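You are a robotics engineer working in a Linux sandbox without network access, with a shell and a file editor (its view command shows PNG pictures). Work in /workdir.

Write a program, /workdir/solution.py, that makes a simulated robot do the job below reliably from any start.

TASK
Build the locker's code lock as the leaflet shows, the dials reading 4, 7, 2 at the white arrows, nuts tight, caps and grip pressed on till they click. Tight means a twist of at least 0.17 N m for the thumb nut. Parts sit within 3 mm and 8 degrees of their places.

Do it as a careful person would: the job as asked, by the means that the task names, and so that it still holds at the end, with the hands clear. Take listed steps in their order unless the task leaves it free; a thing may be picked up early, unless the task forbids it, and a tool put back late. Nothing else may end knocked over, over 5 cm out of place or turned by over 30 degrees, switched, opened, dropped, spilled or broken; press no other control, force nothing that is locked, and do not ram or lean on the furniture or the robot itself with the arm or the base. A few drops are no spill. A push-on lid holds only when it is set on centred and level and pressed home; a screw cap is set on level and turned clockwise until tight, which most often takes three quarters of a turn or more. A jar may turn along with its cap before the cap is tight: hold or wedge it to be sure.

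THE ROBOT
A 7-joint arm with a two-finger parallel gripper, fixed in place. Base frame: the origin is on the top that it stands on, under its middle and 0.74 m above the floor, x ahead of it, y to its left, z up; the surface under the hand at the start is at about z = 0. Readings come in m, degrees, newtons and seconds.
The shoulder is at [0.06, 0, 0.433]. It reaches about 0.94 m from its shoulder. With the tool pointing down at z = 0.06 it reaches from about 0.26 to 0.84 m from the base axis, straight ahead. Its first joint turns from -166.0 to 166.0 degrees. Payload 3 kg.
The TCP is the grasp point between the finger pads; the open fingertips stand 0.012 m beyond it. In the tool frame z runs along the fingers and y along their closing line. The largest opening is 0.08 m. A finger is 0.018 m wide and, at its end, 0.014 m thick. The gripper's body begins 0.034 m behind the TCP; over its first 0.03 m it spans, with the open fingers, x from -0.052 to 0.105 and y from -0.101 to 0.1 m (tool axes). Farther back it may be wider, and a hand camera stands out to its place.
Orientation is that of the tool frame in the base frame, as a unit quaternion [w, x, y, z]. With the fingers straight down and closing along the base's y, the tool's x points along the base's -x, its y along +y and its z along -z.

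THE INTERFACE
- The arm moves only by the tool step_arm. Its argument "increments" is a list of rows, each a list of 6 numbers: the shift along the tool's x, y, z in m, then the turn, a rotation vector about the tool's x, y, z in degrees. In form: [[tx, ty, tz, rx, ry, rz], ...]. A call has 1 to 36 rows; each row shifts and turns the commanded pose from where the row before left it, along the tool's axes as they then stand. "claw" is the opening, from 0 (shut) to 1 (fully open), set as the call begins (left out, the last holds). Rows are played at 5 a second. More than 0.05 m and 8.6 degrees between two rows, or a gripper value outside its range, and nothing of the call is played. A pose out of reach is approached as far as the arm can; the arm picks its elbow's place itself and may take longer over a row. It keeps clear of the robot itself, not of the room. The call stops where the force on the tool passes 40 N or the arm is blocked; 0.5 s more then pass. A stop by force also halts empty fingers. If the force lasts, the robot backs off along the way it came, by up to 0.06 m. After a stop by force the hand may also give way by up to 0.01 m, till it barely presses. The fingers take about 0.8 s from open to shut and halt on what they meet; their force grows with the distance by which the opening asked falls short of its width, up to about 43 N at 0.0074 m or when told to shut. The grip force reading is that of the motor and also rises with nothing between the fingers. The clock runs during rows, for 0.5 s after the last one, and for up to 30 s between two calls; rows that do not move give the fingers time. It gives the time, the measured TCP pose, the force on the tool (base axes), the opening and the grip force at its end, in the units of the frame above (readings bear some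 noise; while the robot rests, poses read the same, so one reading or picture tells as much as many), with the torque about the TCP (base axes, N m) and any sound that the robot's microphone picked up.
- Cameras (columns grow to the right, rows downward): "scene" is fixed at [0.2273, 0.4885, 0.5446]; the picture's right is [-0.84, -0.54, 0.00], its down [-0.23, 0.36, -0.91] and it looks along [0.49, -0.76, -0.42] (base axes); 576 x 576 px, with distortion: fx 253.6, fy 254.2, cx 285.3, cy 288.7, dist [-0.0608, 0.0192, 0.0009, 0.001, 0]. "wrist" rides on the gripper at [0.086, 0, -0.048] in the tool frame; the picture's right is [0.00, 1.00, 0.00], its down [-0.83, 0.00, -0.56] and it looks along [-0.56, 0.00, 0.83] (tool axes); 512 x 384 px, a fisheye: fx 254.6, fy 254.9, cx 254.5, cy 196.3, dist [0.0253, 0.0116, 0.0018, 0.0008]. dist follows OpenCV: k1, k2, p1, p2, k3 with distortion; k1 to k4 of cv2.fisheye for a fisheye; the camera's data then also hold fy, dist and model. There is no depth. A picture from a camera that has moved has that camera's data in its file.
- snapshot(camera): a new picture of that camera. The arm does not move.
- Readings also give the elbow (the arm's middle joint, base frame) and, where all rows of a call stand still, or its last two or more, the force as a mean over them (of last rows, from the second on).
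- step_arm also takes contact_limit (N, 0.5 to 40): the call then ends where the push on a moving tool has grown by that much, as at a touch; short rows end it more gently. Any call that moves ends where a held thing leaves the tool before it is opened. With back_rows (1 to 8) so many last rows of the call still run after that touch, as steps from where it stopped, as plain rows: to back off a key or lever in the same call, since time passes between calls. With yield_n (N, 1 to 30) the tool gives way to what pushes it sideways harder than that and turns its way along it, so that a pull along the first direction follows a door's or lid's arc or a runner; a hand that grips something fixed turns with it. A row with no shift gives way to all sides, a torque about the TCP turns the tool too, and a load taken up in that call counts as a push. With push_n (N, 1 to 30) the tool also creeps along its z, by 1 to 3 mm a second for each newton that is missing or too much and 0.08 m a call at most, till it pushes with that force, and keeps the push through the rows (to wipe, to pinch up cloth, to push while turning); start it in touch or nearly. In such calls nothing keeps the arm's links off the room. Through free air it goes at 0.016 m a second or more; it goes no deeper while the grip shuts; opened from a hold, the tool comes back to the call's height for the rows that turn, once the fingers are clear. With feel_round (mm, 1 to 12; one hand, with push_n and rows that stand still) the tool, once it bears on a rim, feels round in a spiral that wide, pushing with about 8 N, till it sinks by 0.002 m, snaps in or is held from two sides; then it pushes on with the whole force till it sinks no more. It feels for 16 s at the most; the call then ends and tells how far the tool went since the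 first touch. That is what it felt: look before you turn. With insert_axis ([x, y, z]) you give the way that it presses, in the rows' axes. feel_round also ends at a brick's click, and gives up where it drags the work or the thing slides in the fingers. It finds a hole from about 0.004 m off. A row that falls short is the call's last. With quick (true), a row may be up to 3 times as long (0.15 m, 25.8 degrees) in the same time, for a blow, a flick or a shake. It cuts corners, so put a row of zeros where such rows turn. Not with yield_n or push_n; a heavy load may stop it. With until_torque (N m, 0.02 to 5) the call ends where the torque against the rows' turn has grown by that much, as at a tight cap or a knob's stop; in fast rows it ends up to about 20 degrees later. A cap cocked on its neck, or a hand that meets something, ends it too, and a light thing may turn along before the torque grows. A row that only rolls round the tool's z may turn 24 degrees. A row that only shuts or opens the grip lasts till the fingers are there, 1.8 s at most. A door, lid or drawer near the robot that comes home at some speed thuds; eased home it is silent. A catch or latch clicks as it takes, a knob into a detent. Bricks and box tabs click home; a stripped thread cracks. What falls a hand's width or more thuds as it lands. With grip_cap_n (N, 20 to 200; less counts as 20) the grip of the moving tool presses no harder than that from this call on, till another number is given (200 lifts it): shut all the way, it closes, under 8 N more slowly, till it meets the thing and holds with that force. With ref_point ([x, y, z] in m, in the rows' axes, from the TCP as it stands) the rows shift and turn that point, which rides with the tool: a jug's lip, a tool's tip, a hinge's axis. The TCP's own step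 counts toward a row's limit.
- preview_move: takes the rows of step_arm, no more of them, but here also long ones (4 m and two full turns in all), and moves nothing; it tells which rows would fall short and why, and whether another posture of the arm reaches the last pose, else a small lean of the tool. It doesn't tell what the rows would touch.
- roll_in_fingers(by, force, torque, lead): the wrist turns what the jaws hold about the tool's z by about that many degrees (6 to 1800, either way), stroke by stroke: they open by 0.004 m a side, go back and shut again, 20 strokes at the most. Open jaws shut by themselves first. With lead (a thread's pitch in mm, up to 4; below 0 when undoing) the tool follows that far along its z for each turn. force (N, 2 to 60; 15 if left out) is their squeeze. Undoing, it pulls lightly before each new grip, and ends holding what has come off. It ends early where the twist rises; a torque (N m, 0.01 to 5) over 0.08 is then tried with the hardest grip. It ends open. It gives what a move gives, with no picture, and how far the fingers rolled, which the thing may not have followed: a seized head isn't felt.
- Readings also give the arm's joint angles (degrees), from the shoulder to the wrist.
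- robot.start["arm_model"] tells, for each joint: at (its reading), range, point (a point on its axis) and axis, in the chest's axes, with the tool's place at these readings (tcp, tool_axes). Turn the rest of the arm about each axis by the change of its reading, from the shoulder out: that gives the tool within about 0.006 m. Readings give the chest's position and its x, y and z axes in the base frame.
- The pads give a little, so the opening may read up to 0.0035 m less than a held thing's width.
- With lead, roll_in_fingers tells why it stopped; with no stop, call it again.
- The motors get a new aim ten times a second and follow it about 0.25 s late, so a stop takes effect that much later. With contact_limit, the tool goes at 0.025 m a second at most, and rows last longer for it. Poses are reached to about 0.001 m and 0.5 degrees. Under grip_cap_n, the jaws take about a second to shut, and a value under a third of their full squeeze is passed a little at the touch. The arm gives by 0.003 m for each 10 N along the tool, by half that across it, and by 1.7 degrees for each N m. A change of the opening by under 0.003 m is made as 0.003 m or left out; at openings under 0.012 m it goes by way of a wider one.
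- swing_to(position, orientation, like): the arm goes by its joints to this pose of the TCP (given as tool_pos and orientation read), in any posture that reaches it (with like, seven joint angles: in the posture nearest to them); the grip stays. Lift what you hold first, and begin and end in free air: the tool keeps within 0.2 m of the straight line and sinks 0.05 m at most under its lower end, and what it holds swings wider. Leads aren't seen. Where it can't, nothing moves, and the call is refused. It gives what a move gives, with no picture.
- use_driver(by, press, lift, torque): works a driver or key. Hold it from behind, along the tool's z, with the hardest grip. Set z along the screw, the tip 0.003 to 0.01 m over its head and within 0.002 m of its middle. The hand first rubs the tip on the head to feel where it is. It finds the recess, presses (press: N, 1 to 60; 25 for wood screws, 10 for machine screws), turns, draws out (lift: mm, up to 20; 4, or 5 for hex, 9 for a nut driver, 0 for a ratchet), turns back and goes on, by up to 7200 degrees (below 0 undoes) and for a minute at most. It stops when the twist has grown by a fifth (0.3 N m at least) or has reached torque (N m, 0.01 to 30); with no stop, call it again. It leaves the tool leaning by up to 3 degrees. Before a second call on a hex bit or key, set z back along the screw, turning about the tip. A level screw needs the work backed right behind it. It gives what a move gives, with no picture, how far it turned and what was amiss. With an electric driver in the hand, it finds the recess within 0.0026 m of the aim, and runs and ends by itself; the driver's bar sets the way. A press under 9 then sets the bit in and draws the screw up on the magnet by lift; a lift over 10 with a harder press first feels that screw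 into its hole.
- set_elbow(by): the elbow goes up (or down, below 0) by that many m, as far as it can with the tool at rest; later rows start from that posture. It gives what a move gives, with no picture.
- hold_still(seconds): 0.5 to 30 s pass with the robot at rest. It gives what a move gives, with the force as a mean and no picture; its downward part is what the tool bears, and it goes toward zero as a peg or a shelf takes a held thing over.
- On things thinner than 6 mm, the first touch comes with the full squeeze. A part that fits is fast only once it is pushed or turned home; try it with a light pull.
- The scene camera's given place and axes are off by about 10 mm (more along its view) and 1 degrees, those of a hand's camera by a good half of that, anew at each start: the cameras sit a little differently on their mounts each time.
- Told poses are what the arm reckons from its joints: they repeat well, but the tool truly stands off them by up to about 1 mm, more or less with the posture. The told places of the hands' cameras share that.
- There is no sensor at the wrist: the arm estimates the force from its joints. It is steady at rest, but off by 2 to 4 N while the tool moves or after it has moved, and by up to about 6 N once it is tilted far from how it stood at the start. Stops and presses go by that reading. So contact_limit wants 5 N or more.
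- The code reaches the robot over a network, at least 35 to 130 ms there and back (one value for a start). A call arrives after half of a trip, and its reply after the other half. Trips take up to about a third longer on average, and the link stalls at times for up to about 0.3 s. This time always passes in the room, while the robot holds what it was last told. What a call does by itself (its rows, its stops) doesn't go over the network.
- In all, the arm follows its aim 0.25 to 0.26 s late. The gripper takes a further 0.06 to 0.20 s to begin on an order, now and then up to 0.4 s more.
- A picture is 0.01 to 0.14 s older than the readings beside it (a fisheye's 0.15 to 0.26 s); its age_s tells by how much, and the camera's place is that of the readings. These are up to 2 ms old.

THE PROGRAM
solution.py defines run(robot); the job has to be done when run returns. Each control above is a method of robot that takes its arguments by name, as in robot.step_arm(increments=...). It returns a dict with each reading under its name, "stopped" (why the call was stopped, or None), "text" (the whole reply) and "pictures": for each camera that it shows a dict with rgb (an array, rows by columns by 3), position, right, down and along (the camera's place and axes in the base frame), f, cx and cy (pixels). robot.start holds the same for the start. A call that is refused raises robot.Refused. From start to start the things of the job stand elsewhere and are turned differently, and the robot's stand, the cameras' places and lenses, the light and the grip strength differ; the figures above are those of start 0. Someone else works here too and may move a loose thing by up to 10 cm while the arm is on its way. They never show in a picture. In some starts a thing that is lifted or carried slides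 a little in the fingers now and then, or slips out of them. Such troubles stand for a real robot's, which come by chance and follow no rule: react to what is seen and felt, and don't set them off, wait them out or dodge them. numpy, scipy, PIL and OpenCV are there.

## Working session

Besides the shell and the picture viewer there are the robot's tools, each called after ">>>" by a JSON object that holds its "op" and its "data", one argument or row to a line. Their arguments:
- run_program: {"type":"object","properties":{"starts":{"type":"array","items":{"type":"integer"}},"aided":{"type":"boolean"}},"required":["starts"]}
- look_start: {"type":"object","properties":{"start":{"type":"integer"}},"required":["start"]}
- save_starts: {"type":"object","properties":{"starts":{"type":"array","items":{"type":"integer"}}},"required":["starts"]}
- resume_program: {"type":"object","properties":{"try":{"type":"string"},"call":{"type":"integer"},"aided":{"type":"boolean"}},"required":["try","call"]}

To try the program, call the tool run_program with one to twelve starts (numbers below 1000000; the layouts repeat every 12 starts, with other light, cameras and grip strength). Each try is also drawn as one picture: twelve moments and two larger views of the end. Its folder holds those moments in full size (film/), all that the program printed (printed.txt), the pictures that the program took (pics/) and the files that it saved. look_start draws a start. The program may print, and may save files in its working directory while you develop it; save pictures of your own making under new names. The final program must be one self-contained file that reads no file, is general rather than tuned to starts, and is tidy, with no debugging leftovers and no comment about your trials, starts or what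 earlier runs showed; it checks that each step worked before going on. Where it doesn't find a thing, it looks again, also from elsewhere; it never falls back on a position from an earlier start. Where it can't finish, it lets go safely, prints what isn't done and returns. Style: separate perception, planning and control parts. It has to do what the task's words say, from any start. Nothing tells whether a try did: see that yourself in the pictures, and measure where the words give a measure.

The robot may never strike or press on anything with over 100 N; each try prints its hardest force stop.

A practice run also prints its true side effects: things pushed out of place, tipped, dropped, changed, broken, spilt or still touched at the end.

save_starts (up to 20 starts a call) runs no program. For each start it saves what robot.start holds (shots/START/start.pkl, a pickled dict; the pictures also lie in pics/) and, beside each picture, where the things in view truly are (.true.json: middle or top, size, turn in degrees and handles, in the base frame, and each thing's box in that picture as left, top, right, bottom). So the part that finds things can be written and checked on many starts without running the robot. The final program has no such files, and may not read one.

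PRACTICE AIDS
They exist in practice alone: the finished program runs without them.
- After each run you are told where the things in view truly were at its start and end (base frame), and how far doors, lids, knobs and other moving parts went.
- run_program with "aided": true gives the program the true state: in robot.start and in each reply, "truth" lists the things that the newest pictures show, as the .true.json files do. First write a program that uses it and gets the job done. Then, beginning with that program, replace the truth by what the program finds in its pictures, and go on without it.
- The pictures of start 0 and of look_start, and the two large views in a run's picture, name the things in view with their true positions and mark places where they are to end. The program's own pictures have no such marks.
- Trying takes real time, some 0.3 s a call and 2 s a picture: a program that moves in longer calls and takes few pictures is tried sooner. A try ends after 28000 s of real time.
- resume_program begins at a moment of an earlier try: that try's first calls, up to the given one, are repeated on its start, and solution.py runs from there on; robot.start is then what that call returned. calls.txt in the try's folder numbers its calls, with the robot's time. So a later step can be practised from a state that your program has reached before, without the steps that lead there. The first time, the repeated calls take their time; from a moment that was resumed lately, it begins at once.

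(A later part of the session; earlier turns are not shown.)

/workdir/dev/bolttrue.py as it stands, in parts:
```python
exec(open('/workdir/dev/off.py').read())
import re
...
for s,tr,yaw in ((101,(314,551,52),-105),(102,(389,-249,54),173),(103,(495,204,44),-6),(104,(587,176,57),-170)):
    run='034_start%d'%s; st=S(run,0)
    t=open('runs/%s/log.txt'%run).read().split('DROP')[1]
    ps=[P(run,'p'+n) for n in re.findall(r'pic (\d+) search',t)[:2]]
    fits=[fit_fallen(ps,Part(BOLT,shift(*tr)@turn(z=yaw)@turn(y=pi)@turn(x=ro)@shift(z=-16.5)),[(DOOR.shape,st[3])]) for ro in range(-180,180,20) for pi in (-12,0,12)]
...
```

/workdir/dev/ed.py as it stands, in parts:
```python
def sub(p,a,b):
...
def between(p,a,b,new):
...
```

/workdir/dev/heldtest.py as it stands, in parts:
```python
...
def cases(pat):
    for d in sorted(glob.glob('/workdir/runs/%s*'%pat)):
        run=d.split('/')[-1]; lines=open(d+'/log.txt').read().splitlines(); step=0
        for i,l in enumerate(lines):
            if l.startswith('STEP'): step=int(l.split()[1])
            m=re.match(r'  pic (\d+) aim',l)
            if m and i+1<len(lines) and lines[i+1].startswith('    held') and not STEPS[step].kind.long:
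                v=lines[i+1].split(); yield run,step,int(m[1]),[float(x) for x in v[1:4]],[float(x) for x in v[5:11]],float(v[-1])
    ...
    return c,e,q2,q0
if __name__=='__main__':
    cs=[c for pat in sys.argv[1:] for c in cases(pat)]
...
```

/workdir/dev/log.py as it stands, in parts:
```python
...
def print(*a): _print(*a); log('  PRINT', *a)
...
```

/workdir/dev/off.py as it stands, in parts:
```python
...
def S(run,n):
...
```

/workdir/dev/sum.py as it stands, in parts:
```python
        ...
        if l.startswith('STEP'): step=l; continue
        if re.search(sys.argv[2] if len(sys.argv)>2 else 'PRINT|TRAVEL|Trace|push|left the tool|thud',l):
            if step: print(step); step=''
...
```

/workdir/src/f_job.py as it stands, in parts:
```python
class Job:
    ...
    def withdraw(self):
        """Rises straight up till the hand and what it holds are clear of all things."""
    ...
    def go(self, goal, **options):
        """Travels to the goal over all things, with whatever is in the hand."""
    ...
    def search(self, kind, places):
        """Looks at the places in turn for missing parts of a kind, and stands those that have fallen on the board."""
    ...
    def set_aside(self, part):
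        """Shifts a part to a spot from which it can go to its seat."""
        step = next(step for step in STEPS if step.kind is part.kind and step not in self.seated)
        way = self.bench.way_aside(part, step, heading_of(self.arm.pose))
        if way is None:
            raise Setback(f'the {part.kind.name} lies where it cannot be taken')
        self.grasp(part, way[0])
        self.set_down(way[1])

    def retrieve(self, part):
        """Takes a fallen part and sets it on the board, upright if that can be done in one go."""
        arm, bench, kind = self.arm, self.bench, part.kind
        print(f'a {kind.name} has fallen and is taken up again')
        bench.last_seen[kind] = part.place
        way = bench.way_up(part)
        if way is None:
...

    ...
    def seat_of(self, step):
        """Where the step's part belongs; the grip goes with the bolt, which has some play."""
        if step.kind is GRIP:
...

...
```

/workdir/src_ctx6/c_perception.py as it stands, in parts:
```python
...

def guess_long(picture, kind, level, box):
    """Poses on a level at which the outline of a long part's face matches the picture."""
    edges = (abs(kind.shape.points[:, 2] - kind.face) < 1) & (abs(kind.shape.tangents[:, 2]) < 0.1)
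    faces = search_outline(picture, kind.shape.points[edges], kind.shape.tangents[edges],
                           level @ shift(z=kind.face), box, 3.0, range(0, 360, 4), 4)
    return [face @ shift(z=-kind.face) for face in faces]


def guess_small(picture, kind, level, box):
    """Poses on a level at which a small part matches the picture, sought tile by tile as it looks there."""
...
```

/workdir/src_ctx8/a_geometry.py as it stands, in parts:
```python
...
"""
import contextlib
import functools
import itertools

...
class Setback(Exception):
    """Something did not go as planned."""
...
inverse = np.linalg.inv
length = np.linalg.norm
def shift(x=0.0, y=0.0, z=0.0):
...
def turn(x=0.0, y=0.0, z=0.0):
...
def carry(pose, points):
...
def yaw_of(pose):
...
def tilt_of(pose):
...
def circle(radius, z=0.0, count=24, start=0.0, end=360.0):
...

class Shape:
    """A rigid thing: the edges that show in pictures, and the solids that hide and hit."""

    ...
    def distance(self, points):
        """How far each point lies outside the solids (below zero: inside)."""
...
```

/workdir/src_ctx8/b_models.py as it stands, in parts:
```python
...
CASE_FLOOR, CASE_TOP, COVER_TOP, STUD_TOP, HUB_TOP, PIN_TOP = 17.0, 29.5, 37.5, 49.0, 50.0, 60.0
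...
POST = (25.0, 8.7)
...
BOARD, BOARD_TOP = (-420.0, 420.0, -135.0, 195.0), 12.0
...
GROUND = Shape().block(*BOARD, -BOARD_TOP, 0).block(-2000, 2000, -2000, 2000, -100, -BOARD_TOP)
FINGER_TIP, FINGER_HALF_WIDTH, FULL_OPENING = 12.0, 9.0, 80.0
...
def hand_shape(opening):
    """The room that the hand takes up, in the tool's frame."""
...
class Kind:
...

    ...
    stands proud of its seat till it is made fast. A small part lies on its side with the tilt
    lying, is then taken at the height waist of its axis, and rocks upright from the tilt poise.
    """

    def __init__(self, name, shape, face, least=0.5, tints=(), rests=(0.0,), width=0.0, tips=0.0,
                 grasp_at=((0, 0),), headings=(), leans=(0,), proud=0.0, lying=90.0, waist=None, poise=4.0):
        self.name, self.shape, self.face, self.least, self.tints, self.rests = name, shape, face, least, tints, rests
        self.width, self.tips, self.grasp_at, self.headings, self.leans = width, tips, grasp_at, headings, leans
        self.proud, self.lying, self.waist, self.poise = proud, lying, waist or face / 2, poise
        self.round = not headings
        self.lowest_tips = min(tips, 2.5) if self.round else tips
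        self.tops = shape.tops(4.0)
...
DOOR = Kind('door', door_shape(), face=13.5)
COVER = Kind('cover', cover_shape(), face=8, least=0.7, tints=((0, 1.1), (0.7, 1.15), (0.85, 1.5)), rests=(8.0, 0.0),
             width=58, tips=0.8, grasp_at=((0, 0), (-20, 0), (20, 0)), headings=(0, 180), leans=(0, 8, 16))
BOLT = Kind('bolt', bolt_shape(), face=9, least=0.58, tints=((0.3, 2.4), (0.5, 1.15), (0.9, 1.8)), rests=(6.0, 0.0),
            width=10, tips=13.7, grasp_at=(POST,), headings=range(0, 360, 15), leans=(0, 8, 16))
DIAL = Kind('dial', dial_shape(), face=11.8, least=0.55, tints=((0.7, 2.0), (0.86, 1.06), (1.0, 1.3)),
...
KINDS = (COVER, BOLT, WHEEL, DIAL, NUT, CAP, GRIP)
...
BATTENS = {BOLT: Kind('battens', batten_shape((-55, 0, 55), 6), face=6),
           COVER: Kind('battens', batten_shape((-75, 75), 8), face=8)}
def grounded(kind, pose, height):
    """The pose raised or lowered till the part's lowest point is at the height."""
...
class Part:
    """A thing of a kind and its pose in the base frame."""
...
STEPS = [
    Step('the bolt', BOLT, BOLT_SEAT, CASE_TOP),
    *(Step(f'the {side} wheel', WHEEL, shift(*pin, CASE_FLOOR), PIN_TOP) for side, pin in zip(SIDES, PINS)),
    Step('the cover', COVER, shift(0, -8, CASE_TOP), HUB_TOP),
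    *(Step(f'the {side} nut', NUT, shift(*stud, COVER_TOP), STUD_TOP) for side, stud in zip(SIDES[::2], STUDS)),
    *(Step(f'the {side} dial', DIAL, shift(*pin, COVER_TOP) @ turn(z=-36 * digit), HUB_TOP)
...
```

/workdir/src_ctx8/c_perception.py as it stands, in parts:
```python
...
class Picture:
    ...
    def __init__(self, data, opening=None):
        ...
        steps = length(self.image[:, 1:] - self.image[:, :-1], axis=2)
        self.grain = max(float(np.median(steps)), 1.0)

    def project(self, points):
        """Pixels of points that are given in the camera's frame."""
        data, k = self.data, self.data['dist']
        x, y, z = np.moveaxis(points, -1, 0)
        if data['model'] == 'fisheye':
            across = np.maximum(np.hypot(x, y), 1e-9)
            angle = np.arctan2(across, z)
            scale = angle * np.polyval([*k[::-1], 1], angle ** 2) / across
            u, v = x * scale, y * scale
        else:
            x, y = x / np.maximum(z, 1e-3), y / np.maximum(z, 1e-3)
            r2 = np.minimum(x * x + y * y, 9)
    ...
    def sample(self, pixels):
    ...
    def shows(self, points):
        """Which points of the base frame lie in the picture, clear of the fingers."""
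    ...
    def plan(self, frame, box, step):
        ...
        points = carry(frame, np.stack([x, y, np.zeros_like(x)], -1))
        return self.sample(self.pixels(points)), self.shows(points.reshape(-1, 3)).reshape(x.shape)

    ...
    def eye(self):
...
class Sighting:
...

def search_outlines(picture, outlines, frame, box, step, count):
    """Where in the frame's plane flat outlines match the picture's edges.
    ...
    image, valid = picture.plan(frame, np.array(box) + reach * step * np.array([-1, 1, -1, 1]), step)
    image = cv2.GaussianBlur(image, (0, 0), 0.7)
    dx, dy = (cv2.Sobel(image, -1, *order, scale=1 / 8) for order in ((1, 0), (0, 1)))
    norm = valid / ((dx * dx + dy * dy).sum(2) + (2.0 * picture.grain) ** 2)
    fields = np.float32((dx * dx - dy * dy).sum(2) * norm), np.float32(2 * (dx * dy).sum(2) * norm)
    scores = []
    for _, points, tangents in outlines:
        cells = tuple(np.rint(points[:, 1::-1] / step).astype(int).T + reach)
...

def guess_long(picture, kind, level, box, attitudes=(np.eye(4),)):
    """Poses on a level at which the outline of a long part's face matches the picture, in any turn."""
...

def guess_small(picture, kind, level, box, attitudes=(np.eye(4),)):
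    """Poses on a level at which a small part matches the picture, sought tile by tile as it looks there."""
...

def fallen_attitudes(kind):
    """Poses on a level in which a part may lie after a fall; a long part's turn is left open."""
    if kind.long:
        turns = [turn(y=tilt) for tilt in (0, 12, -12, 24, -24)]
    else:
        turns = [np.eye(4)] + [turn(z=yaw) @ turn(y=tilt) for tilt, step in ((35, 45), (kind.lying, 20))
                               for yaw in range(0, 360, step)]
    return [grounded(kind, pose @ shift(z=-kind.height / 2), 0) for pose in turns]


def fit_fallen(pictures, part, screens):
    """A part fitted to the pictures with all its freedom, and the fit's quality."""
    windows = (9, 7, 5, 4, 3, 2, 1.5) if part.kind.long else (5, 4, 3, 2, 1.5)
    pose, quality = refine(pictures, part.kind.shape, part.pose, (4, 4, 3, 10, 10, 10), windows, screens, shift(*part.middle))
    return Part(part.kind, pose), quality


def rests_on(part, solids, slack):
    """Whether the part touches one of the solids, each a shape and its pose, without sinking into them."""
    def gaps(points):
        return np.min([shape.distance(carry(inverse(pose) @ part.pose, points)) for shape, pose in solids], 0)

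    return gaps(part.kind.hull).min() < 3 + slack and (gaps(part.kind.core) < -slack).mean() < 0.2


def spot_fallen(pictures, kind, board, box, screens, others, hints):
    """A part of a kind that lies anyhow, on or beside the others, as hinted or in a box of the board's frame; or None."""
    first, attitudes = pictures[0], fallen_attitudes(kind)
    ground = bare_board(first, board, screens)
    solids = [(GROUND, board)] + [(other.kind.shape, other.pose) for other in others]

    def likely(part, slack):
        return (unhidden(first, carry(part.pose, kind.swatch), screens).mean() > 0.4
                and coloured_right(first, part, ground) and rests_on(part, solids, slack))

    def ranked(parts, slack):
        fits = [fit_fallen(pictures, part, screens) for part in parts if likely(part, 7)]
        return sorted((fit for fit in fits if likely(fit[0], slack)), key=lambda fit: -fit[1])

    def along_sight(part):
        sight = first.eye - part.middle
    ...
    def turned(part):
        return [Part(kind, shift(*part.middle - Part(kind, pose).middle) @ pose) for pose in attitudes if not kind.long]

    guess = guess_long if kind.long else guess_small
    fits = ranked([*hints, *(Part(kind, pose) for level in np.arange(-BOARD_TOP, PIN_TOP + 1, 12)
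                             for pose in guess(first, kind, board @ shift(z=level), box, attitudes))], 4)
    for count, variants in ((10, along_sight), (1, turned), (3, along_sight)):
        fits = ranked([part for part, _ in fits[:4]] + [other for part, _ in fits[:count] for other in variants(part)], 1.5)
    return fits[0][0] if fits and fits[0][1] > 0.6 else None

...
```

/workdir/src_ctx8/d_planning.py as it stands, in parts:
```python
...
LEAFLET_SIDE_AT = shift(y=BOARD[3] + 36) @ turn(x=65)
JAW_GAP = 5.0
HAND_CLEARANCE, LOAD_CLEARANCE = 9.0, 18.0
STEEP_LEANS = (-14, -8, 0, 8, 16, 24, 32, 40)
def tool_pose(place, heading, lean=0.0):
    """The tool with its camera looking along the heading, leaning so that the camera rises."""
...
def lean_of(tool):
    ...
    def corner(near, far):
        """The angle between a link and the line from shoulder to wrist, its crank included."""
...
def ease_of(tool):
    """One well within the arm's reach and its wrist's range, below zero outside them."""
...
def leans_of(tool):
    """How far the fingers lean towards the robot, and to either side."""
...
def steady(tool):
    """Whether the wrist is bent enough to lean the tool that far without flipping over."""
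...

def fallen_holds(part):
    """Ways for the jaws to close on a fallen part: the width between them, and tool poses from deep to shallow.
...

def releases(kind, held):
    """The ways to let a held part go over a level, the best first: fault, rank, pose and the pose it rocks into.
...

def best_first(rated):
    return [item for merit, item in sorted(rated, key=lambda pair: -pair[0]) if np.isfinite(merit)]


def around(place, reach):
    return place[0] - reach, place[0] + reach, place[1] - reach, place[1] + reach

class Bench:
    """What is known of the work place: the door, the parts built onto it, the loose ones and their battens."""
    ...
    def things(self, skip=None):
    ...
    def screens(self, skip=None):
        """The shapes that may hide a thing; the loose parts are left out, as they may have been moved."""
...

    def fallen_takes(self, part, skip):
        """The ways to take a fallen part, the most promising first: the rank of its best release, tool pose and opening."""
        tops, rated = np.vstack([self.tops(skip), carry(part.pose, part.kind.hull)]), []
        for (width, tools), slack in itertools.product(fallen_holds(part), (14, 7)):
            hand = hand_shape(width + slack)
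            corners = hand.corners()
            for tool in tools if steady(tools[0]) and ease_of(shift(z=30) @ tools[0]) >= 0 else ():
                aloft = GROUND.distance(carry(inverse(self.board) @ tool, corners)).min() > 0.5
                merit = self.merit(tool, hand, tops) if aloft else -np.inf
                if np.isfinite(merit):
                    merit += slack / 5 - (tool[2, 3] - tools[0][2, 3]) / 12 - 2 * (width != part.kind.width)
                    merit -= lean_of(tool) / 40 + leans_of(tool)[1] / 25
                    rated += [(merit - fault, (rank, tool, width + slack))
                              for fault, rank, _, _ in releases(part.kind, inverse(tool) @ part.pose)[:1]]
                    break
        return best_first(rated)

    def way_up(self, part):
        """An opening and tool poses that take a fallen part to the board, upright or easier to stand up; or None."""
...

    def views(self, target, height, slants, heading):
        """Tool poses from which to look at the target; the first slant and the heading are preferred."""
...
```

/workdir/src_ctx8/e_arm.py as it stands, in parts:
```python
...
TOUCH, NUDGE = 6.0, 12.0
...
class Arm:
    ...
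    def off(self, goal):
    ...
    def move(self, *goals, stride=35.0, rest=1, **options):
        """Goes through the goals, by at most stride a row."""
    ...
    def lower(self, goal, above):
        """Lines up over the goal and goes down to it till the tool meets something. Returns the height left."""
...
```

View /tmp/l1.png

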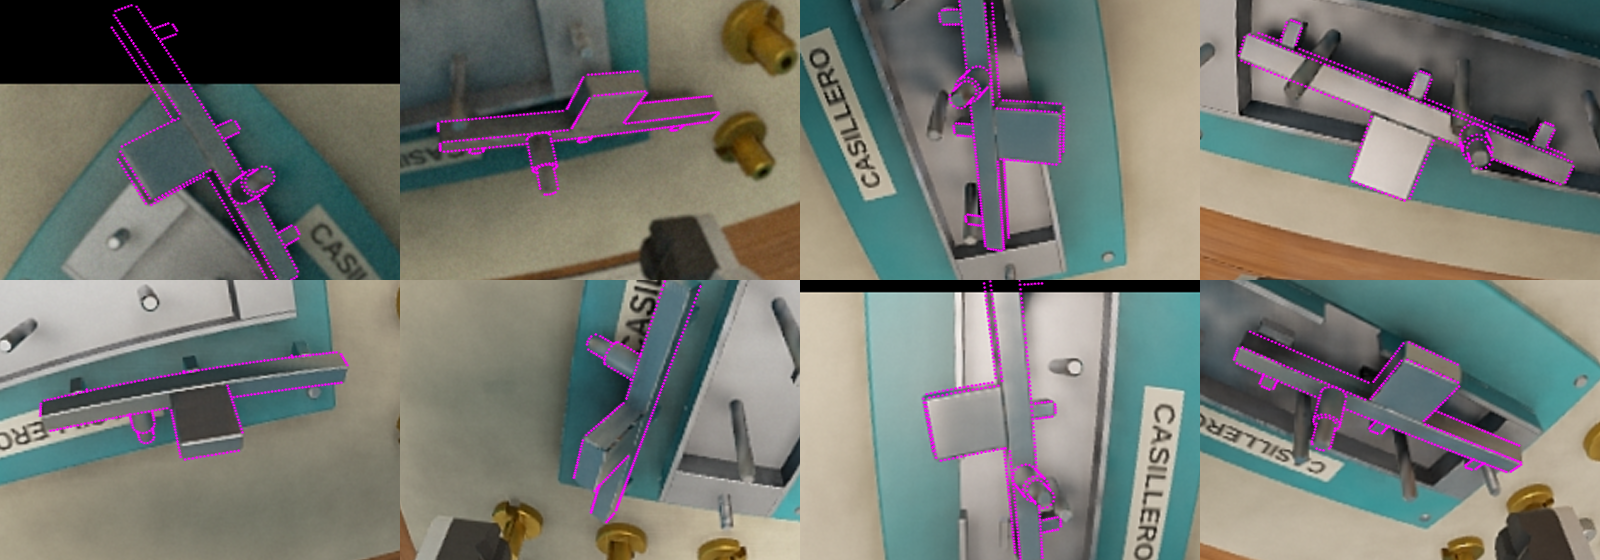

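```bash
cd /workdir && cat > /tmp/e.py <<'E'
exec(open('/workdir/dev/ed.py').read())
P='src/c_perception.py'
sub(P, '''def search_outlines(picture, outlines, frame, box, step, count):''', '''def edge_directions(image, grain):
    """For each pixel, a vector at twice the angle across its edge, the longer the clearer the edge is."""
    dx, dy = (cv2.Sobel(image, -1, *order, scale=1 / 8) for order in ((1, 0), (0, 1)))
    steepness = (dx * dx + dy * dy).sum(2) + (2.0 * grain) ** 2
    return np.dstack([(dx * dx - dy * dy).sum(2), 2 * (dx * dy).sum(2)]) / steepness[..., None]


def search_outlines(picture, outlines, frame, box, step, count):''')
between(P, '''    image = cv2.GaussianBlur(image, (0, 0), 0.7)
    dx, dy''', '''    scores = []
    for _, points''', '''    fields = np.moveaxis(edge_directions(cv2.GaussianBlur(image, (0, 0), 0.7), picture.grain), -1, 0) * valid
''')
between(P, 'def guess_long(', 'def guess_small(', '''def guess_long(picture, kind, level, box):
    """Poses on a level at which the outline of a long part's face matches the picture, in any turn."""
    edges = (abs(kind.shape.points[:, 2] - kind.face) < 1) & (abs(kind.shape.tangents[:, 2]) < 0.1)
    poses = [turn(z=yaw) @ shift(z=-kind.face) for yaw in range(0, 360, 4)]
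    outlines = [(pose, carry(pose, kind.shape.points[edges]), kind.shape.tangents[edges] @ pose[:3, :3].T) for pose in poses]
    return search_outlines(picture, outlines, level @ shift(z=kind.face), box, 3.0, 4)


''')
between(P, 'def fallen_attitudes(', 'def fit_fallen(', '''def fallen_attitudes(kind):
    """Poses on a level in which a small part may lie after a fall."""
    turns = [np.eye(4)] + [turn(z=yaw) @ turn(y=tilt) for tilt, step in ((35, 45), (kind.lying, 20))
                           for yaw in range(0, 360, step)]
    return [grounded(kind, pose @ shift(z=-kind.height / 2), 0) for pose in turns]


def edge_support(picture, field, shape, pose, offsets):
    """How well a picture's field of edge directions bears out a shape, for each offset from its pose."""
    points, tangents = (values[::4] for values in shape.edges(carry(inverse(pose), picture.eye)))
    along = picture.pixels(carry(pose, points + 0.1 * tangents)) - picture.pixels(carry(pose, points))
    doubled = 2 * np.arctan2(along[:, 0], -along[:, 1])
    pixels = np.float32(picture.pixels(carry(pose, points) + offsets[:, None]))
    seen = cv2.remap(field, pixels[..., 0], pixels[..., 1], cv2.INTER_LINEAR)
    return (seen * np.c_[np.cos(doubled), np.sin(doubled)]).sum(2).mean(1)


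def guess_tumbled(pictures, kind, board, box, screens):
    """Poses of a long part, rolled and tipped anyhow, that go with the edges which the screens don't explain.

    Each line of the right length in the first picture is tried as the part's spine, near and far.
    """
    first, *_ = pictures = [picture.without_edges_of(screens) for picture in pictures]
    fields = [cv2.GaussianBlur(edge_directions(picture.image, picture.grain) * picture.open[..., None], (0, 0), 1.0)
              for picture in pictures]
    spine = kind.hull[abs(kind.hull[:, 0]) > 0.9 * kind.radius].mean(0)
    rated = []
    for seed in (pose for level in (5, 35) for pose in guess_long(first, kind, board @ shift(z=level), box)):
        place, along = carry(seed, spine), seed[:3, 0]
        sight = (first.eye - place) / (first.eye - place)[2]
        across = np.cross(along, sight) / length(np.cross(along, sight))
        offsets = np.array(list(itertools.product(range(-20, 21, 5), range(-12, 13, 4), (-2, 0, 2)))) @ [sight, along, across]
        for tip, yaw, roll in itertools.product(range(-24, 25, 8), (0, 180), kind.rolls):
            pose = shift(*place) @ turn(*across * tip) @ turn(z=yaw_of(seed) + yaw) @ turn(x=roll) @ shift(*-spine)
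            support = sum(edge_support(*view, kind.shape, pose, offsets) for view in zip(pictures, fields))
            rated.append((support.max(), shift(*offsets[support.argmax()]) @ pose))
    return best_first(rated)[:40]


''')
between(P, "    first, attitudes = pictures[0], fallen_attitudes(kind)", "    ground = bare", "    first, attitudes = pictures[0], [] if kind.long else fallen_attitudes(kind)\n")
sub(P, " for pose in attitudes if not kind.long]", " for pose in attitudes]")
between(P, "    guess = guess_long if kind.long else guess_small\n    fits = ranked", "    for count, variants", '''    if kind.long:
        poses = guess_tumbled(pictures, kind, board, box, screens)
    else:
        poses = [pose for level in np.arange(-BOARD_TOP, PIN_TOP + 1, 12)
                 for pose in guess_small(first, kind, board @ shift(z=level), box, attitudes)]
    fits = ranked([*hints, *(Part(kind, pose) for pose in poses)], 4)
''')
sub(P, "fits[0][1] > 0.6 else None", "fits[0][1] > max(0.6, kind.least) else None")
sub(P, '''        self.grain = max(float(np.median(steps)), 1.0)
''', '''        self.grain = max(float(np.median(steps)), 1.0)
        self.open = np.ones(self.image.shape[:2], np.uint8)

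    def without_edges_of(self, things):
        """A copy in which the edges of the things, each a shape and its pose, are closed to searches."""
        picture = copy.copy(self)
        picture.open = self.open.copy()
        for shape, pose in things:
            points, tangents = shape.edges(carry(inverse(pose), self.eye))
            ends = np.stack([self.pixels(carry(pose, points + side * shape.spacing * tangents)) for side in (-0.5, 0.5)], 1)
            cv2.polylines(picture.open, np.int32(ends.round()), False, 0, 3)
        return picture
''')
sub(P, '''        return self.sample(self.pixels(points)), self.shows(points.reshape(-1, 3)).reshape(x.shape)''',
'''        pixels = np.float32(self.pixels(points))
        valid = cv2.remap(self.open, pixels[..., 0], pixels[..., 1], cv2.INTER_NEAREST) > 0
        return self.sample(pixels), valid & self.shows(points.reshape(-1, 3)).reshape(x.shape)''')
sub('src/a_geometry.py', "import contextlib\n", "import contextlib\nimport copy\n")
sub('src/d_planning.py', '''def best_first(rated):
    return [item for merit, item in sorted(rated, key=lambda pair: -pair[0]) if np.isfinite(merit)]


''', '')
sub('src/a_geometry.py', '''class Shape:''', '''def best_first(rated):
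    """The items of pairs of merit and item, by falling merit, without those of endless demerit."""
    return [item for merit, item in sorted(rated, key=lambda pair: -pair[0]) if np.isfinite(merit)]


class Shape:''')
M='src/b_models.py'
sub(M, '''lying, is then taken at the height waist of its axis, and rocks upright from the tilt poise.
''', '''lying and is then taken at the height waist of its axis. A long one may fall with one of the
    rolls and is then taken by one of the pinches: a width, a place and the axis along which the
    jaws close. Either rocks upright from the tilt poise.
''')
sub(M, "lying=90.0, waist=None, poise=4.0):", "lying=90.0, waist=None,\n                 rolls=(), pinches=(), poise=4.0):")
sub(M, "        self.round = not headings\n", "        self.rolls, self.pinches = rolls, pinches\n        self.round = not headings\n")
sub(M, "headings=(0, 180), leans=(0, 8, 16))", "headings=(0, 180), leans=(0, 8, 16),\n             rolls=range(-30, 31, 10), pinches=[(58, (x, 0, 4), 1) for x in range(-75, 76, 25)])")
sub(M, "headings=range(0, 360, 15), leans=(0, 8, 16))", """headings=range(0, 360, 15), leans=(0, 8, 16),
            rolls=range(-160, 181, 20), poise=50,
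            pinches=[(10, (*POST, 18), 0), (10, (*POST, 18), 1), (24, (0, -12, 4.5), 0), (10, (-25, 8.7, 4.5), 1)])""")
D='src/d_planning.py'
between(D, 'def fallen_holds(', 'def releases(', '''def pinches_of(part):
    """Where the jaws can close on a fallen part: the width, the place, the closing line, and what speaks against it.

    Only a pinch across the part's axis can stand it up; the others serve to fetch it out of a corner.
    """
    kind, axis = part.kind, part.pose[:3, 2]
    for (width, place, line), side in itertools.product(kind.pinches, (1, -1)):
        if abs(part.pose[2, line]) < 0.5:
            yield width, carry(part.pose, place), side * part.pose[:3, line], abs(place[0]) / 40
    for heading in () if kind.long else np.degrees(np.arctan2(axis[1], axis[0])) + np.arange(0, 360, 15):
        closing = turn(z=heading)[:3, 1]
        if abs(closing @ axis) > 0.2:
            spans = (carry(part.pose, kind.hull) - part.middle) @ closing
            yield np.ptp(spans) + 1, part.middle + closing * (spans.min() + spans.max()) / 2, closing, 2.0
        else:
            yield kind.width, carry(part.pose, (0, 0, kind.waist)), closing, 0.0


def fallen_holds(part):
    """Ways to hold a fallen part: the width, and pairs of fault and tool pose, from the pads' middle to their rim."""
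    spots = sorted((abs(x) / 4 + (z / 8) ** 2, x, z) for x in range(-6, 7, 3) for z in range(0, 13, 2))
    for width, place, (x, y, z), doubt in pinches_of(part):
        square = shift(*place) @ turn(z=np.degrees(np.arctan2(-x, y))) @ turn(x=np.degrees(np.arcsin(z)))
        for lean in range(-24, 57, 8) if doubt < 2 else (0, 16):
            tool = square @ tool_pose((0, 0, 0), 0, lean)
            yield width, [(doubt + fault, tool @ shift(-across, 0, -deep)) for fault, across, deep in spots]


''')
between(D, '    def fallen_takes(', '    def way_up(', '''    def fallen_takes(self, part, skip):
        """The ways to take a fallen part, the most promising first: the rank of its best release, tool pose and opening."""
        tops, rated = np.vstack([self.tops(skip), carry(part.pose, part.kind.hull)]), []
        tops = tops[length(tops[:, :2] - part.middle[:2], axis=1) < 170 + part.kind.radius]
        for (width, tools), slack in itertools.product(fallen_holds(part), (14, 7)):
            hand, middle = hand_shape(width + slack), tools[0][1]
            corners = hand.corners()
            for fault, tool in tools if steady(middle) and ease_of(shift(z=30) @ middle) >= 0 else ():
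                aloft = GROUND.distance(carry(inverse(self.board) @ tool, corners)).min() > 0.5
                merit = self.merit(tool, hand, tops) if aloft else -np.inf
                if np.isfinite(merit):
                    merit += slack / 5 - fault - lean_of(tool) / 40 - leans_of(tool)[1] / 25
                    rated += [(merit - cost, (rank, tool, width + slack))
                              for cost, rank, _, _ in releases(part.kind, inverse(tool) @ part.pose)[:1]]
                    break
        return best_first(rated)

''')
sub(D, '''    def views(self''', '''    def way_out(self, part):
        """The tool's pose with the shut fingertips on a cornered part, and a shift that drags it clear; or None."""
        hull, hand, tops, rated = carry(part.pose, part.kind.hull), hand_shape(0), self.tops(part), []
        top = np.r_[part.middle[:2], hull[:, 2].max() + FINGER_TIP]
        walls = tops[tops[:, 2] > hull[:, 2].min() + 4, :2]
        for way in circle(DRAG, 0, 12):
            now, soon, then = (length(walls - (top + share * way)[:2], axis=1).min(initial=60) for share in (0, 0.4, 1))
            for share, heading in itertools.product((0, 0.2), range(0, 360, 30)) if min(soon, then) > now else ():
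                tool = tool_pose(top + share * way, heading)
                merit = min(self.merit(pose, hand, tops) for pose in (tool, shift(*way) @ tool))
                rated.append((merit + then / 5 - 3 * share, (tool, way)))
        return next(iter(best_first(rated)), None)

    def views(self''')
sub(D, "JAW_GAP = 5.0\n", "JAW_GAP, DRAG = 5.0, 25.0\n")
J='src/f_job.py'
sub(J, '''    def retrieve(self, part):''', '''    def drag_out(self, part):
        """Presses the shut fingertips on a part that the jaws can't get round, and drags it clear."""
        arm, way = self.arm, self.bench.way_out(part)
        if way is None:
            raise Setback(f'the {part.kind.name} lies where it cannot be taken')
        tool, pull = way
        self.go(shift(z=20) @ tool, claw=0.0)
        arm.lower(shift(z=-4) @ tool, 9)
        arm.move(shift(*pull) @ arm.pose, stride=2.5, contact_limit=NUDGE)
        self.withdraw()

    def retrieve(self, part):''')
sub(J, '''        if way is None:
            raise Setback(f'the {kind.name} lies where it cannot be taken')
        opening, up, down = way
''', '''        if way is None:
            self.drag_out(part)
            raise Setback(f'the {kind.name} had to be dragged out of a corner')
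        opening, up, down = way
''')
E
python3 /tmp/e.py && ./build.sh && cat > dev/tumble.py <<'E'
exec(open('/workdir/dev/off.py').read())
import re
from multiprocessing import Pool
ALL={k.name:k for k in (*KINDS,DOOR)}
def bench_of(run,step):
    st=S(run,step); b=Bench(st[2]); b.door.pose=st[3]
    b.loose=[Part(ALL[n],T) for n,T in st[4]]; b.built=[Part(ALL[n],T) for n,T in st[5]]
    b.battens={(BOLT if n=='b' else COVER):Part(BATTENS[BOLT if n=='b' else COVER],T) for n,T in st[6]}
    return b
def case(c):
    run,name=c; step=[s.name for s in STEPS].index(name); kind=STEPS[step].kind
    b=bench_of(run,step); txt=open(glob.glob('runs/%s*'%run)[0]+'/log.txt').read()
    part=min((p for p in b.loose if p.kind is kind),key=lambda p:length(p.place-b.door.place)); b.loose.remove(part)
    m=re.search(r'DROP %s (\S+) (\S+)'%name,txt); xy=np.array([float(m.group(1)),float(m.group(2))]) if m else np.array([160.,120])
    t=txt[m.end():] if m else txt.split('left the tool')[1+2]
    ps=[P(run,'p'+n) for n in re.findall(r'pic (\d+) search',t)[:2]]
    t0=time.time(); p=spot_fallen(ps,kind,b.board,around(xy,100),b.screens(),b.things(),[])
    out='%s %s %.0fs '%(run,name,time.time()-t0)
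    if p is None: return out+'NONE'
    out+='%s rpy %s q%.2f'%(carry(inverse(b.board),p.middle).round(0),Rotation.from_matrix((inverse(b.board)@p.pose)[:3,:3]).as_euler('ZYX',degrees=True).round(0),fit_fallen(ps,p,b.screens())[1])
    t0=time.time(); w=b.way_up(p)
    if w: out+=' o%.0f hold %s lean %.0f -> %.0f tilt %.0f'%(w[0],carry(inverse(p.pose),w[1][:3,3]).round(0),lean_of(w[1]),lean_of(w[2]),tilt_of(w[2]@inverse(w[1])@p.pose))
    else:
        w=b.way_out(p); out+=' takes %d drag %s'%(len(b.fallen_takes(p,p)),w and (inverse(b.board)[:3,:3]@w[1]).round())
    return out+' %.0fs'%(time.time()-t0)
if __name__=='__main__':
    cases=[('034_start%d'%s,'the bolt') for s in (101,102,103,104,106,109)]+[('034_start%d'%s,'the cover') for s in (100,105,107,108)]+[('034_start106','the grip'),('034_start107','the left nut'),('034_start109','the left cap'),('034_start100','the middle cap')]
    with Pool(2) as pool:
        for o in pool.imap(case,cases): print(o,flush=True)
E
OMP_NUM_THREADS=1 python3 dev/tumble.py
```

```text
034_start101 the bolt 19s NONE
034_start102 the bolt 12s NONE
034_start103 the bolt 17s NONE
034_start104 the bolt 15s NONE
034_start106 the bolt 12s NONE
034_start109 the bolt 17s [ -1. -34.  33.] rpy [-0. -0.  0.] q0.72 o24 hold [25.  9. 18.] lean 0 -> 0 tilt 0 8s
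034_start100 the cover 11s [126. 105.  11.] rpy [-1. -3. -4.] q0.84 o72 hold [24. -0. 10.] lean 9 -> 4 tilt 1 4s
034_start105 the cover 24s [138. 111.   9.] rpy [-1.  0.  9.] q0.86 o72 hold [ 3.  0. 16.] lean 9 -> 0 tilt 0 1s
034_start107 the cover 19s NONE
034_start108 the cover 24s [107.  93.  12.] rpy [ -1.   0. -18.] q0.85 takes 0 drag [-0. 25.  0.] 2s
034_start106 the grip 13s [-28. -23.  47.] rpy [-116.   84. -168.] q0.75 takes 0 drag [ -0. -25.   0.] 13s
034_start107 the left nut 14s [-119.    1.   25.] rpy [ -3.  89. 170.] q0.76 o38 hold [-2.  0. 13.] lean 48 -> 24 tilt 19 6s
034_start109 the left cap 15s [ 29. -50.  20.] rpy [-90.   1.  -2.] q0.96 takes 0 drag [  8. -24.   0.] 69s
034_start100 the middle cap 12s [49. 49. 19.] rpy [91.  0. -1.] q0.85 o34 hold [-0. -0. 12.] lean 0 -> 0 tilt 1 23s
```

```bash
cd /workdir; ls; wc -l src/*.py; diff -r src src_ctx8 | wc -l
```

```text
build.sh
dev
log.txt
pics
runs
shots
solution.py
src
src_ctx4
src_ctx6
src_ctx8
start0
   240 src/a_geometry.py
   229 src/b_models.py
   621 src/c_perception.py
   437 src/d_planning.py
   108 src/e_arm.py
   571 src/f_job.py
  2206 total
244
```

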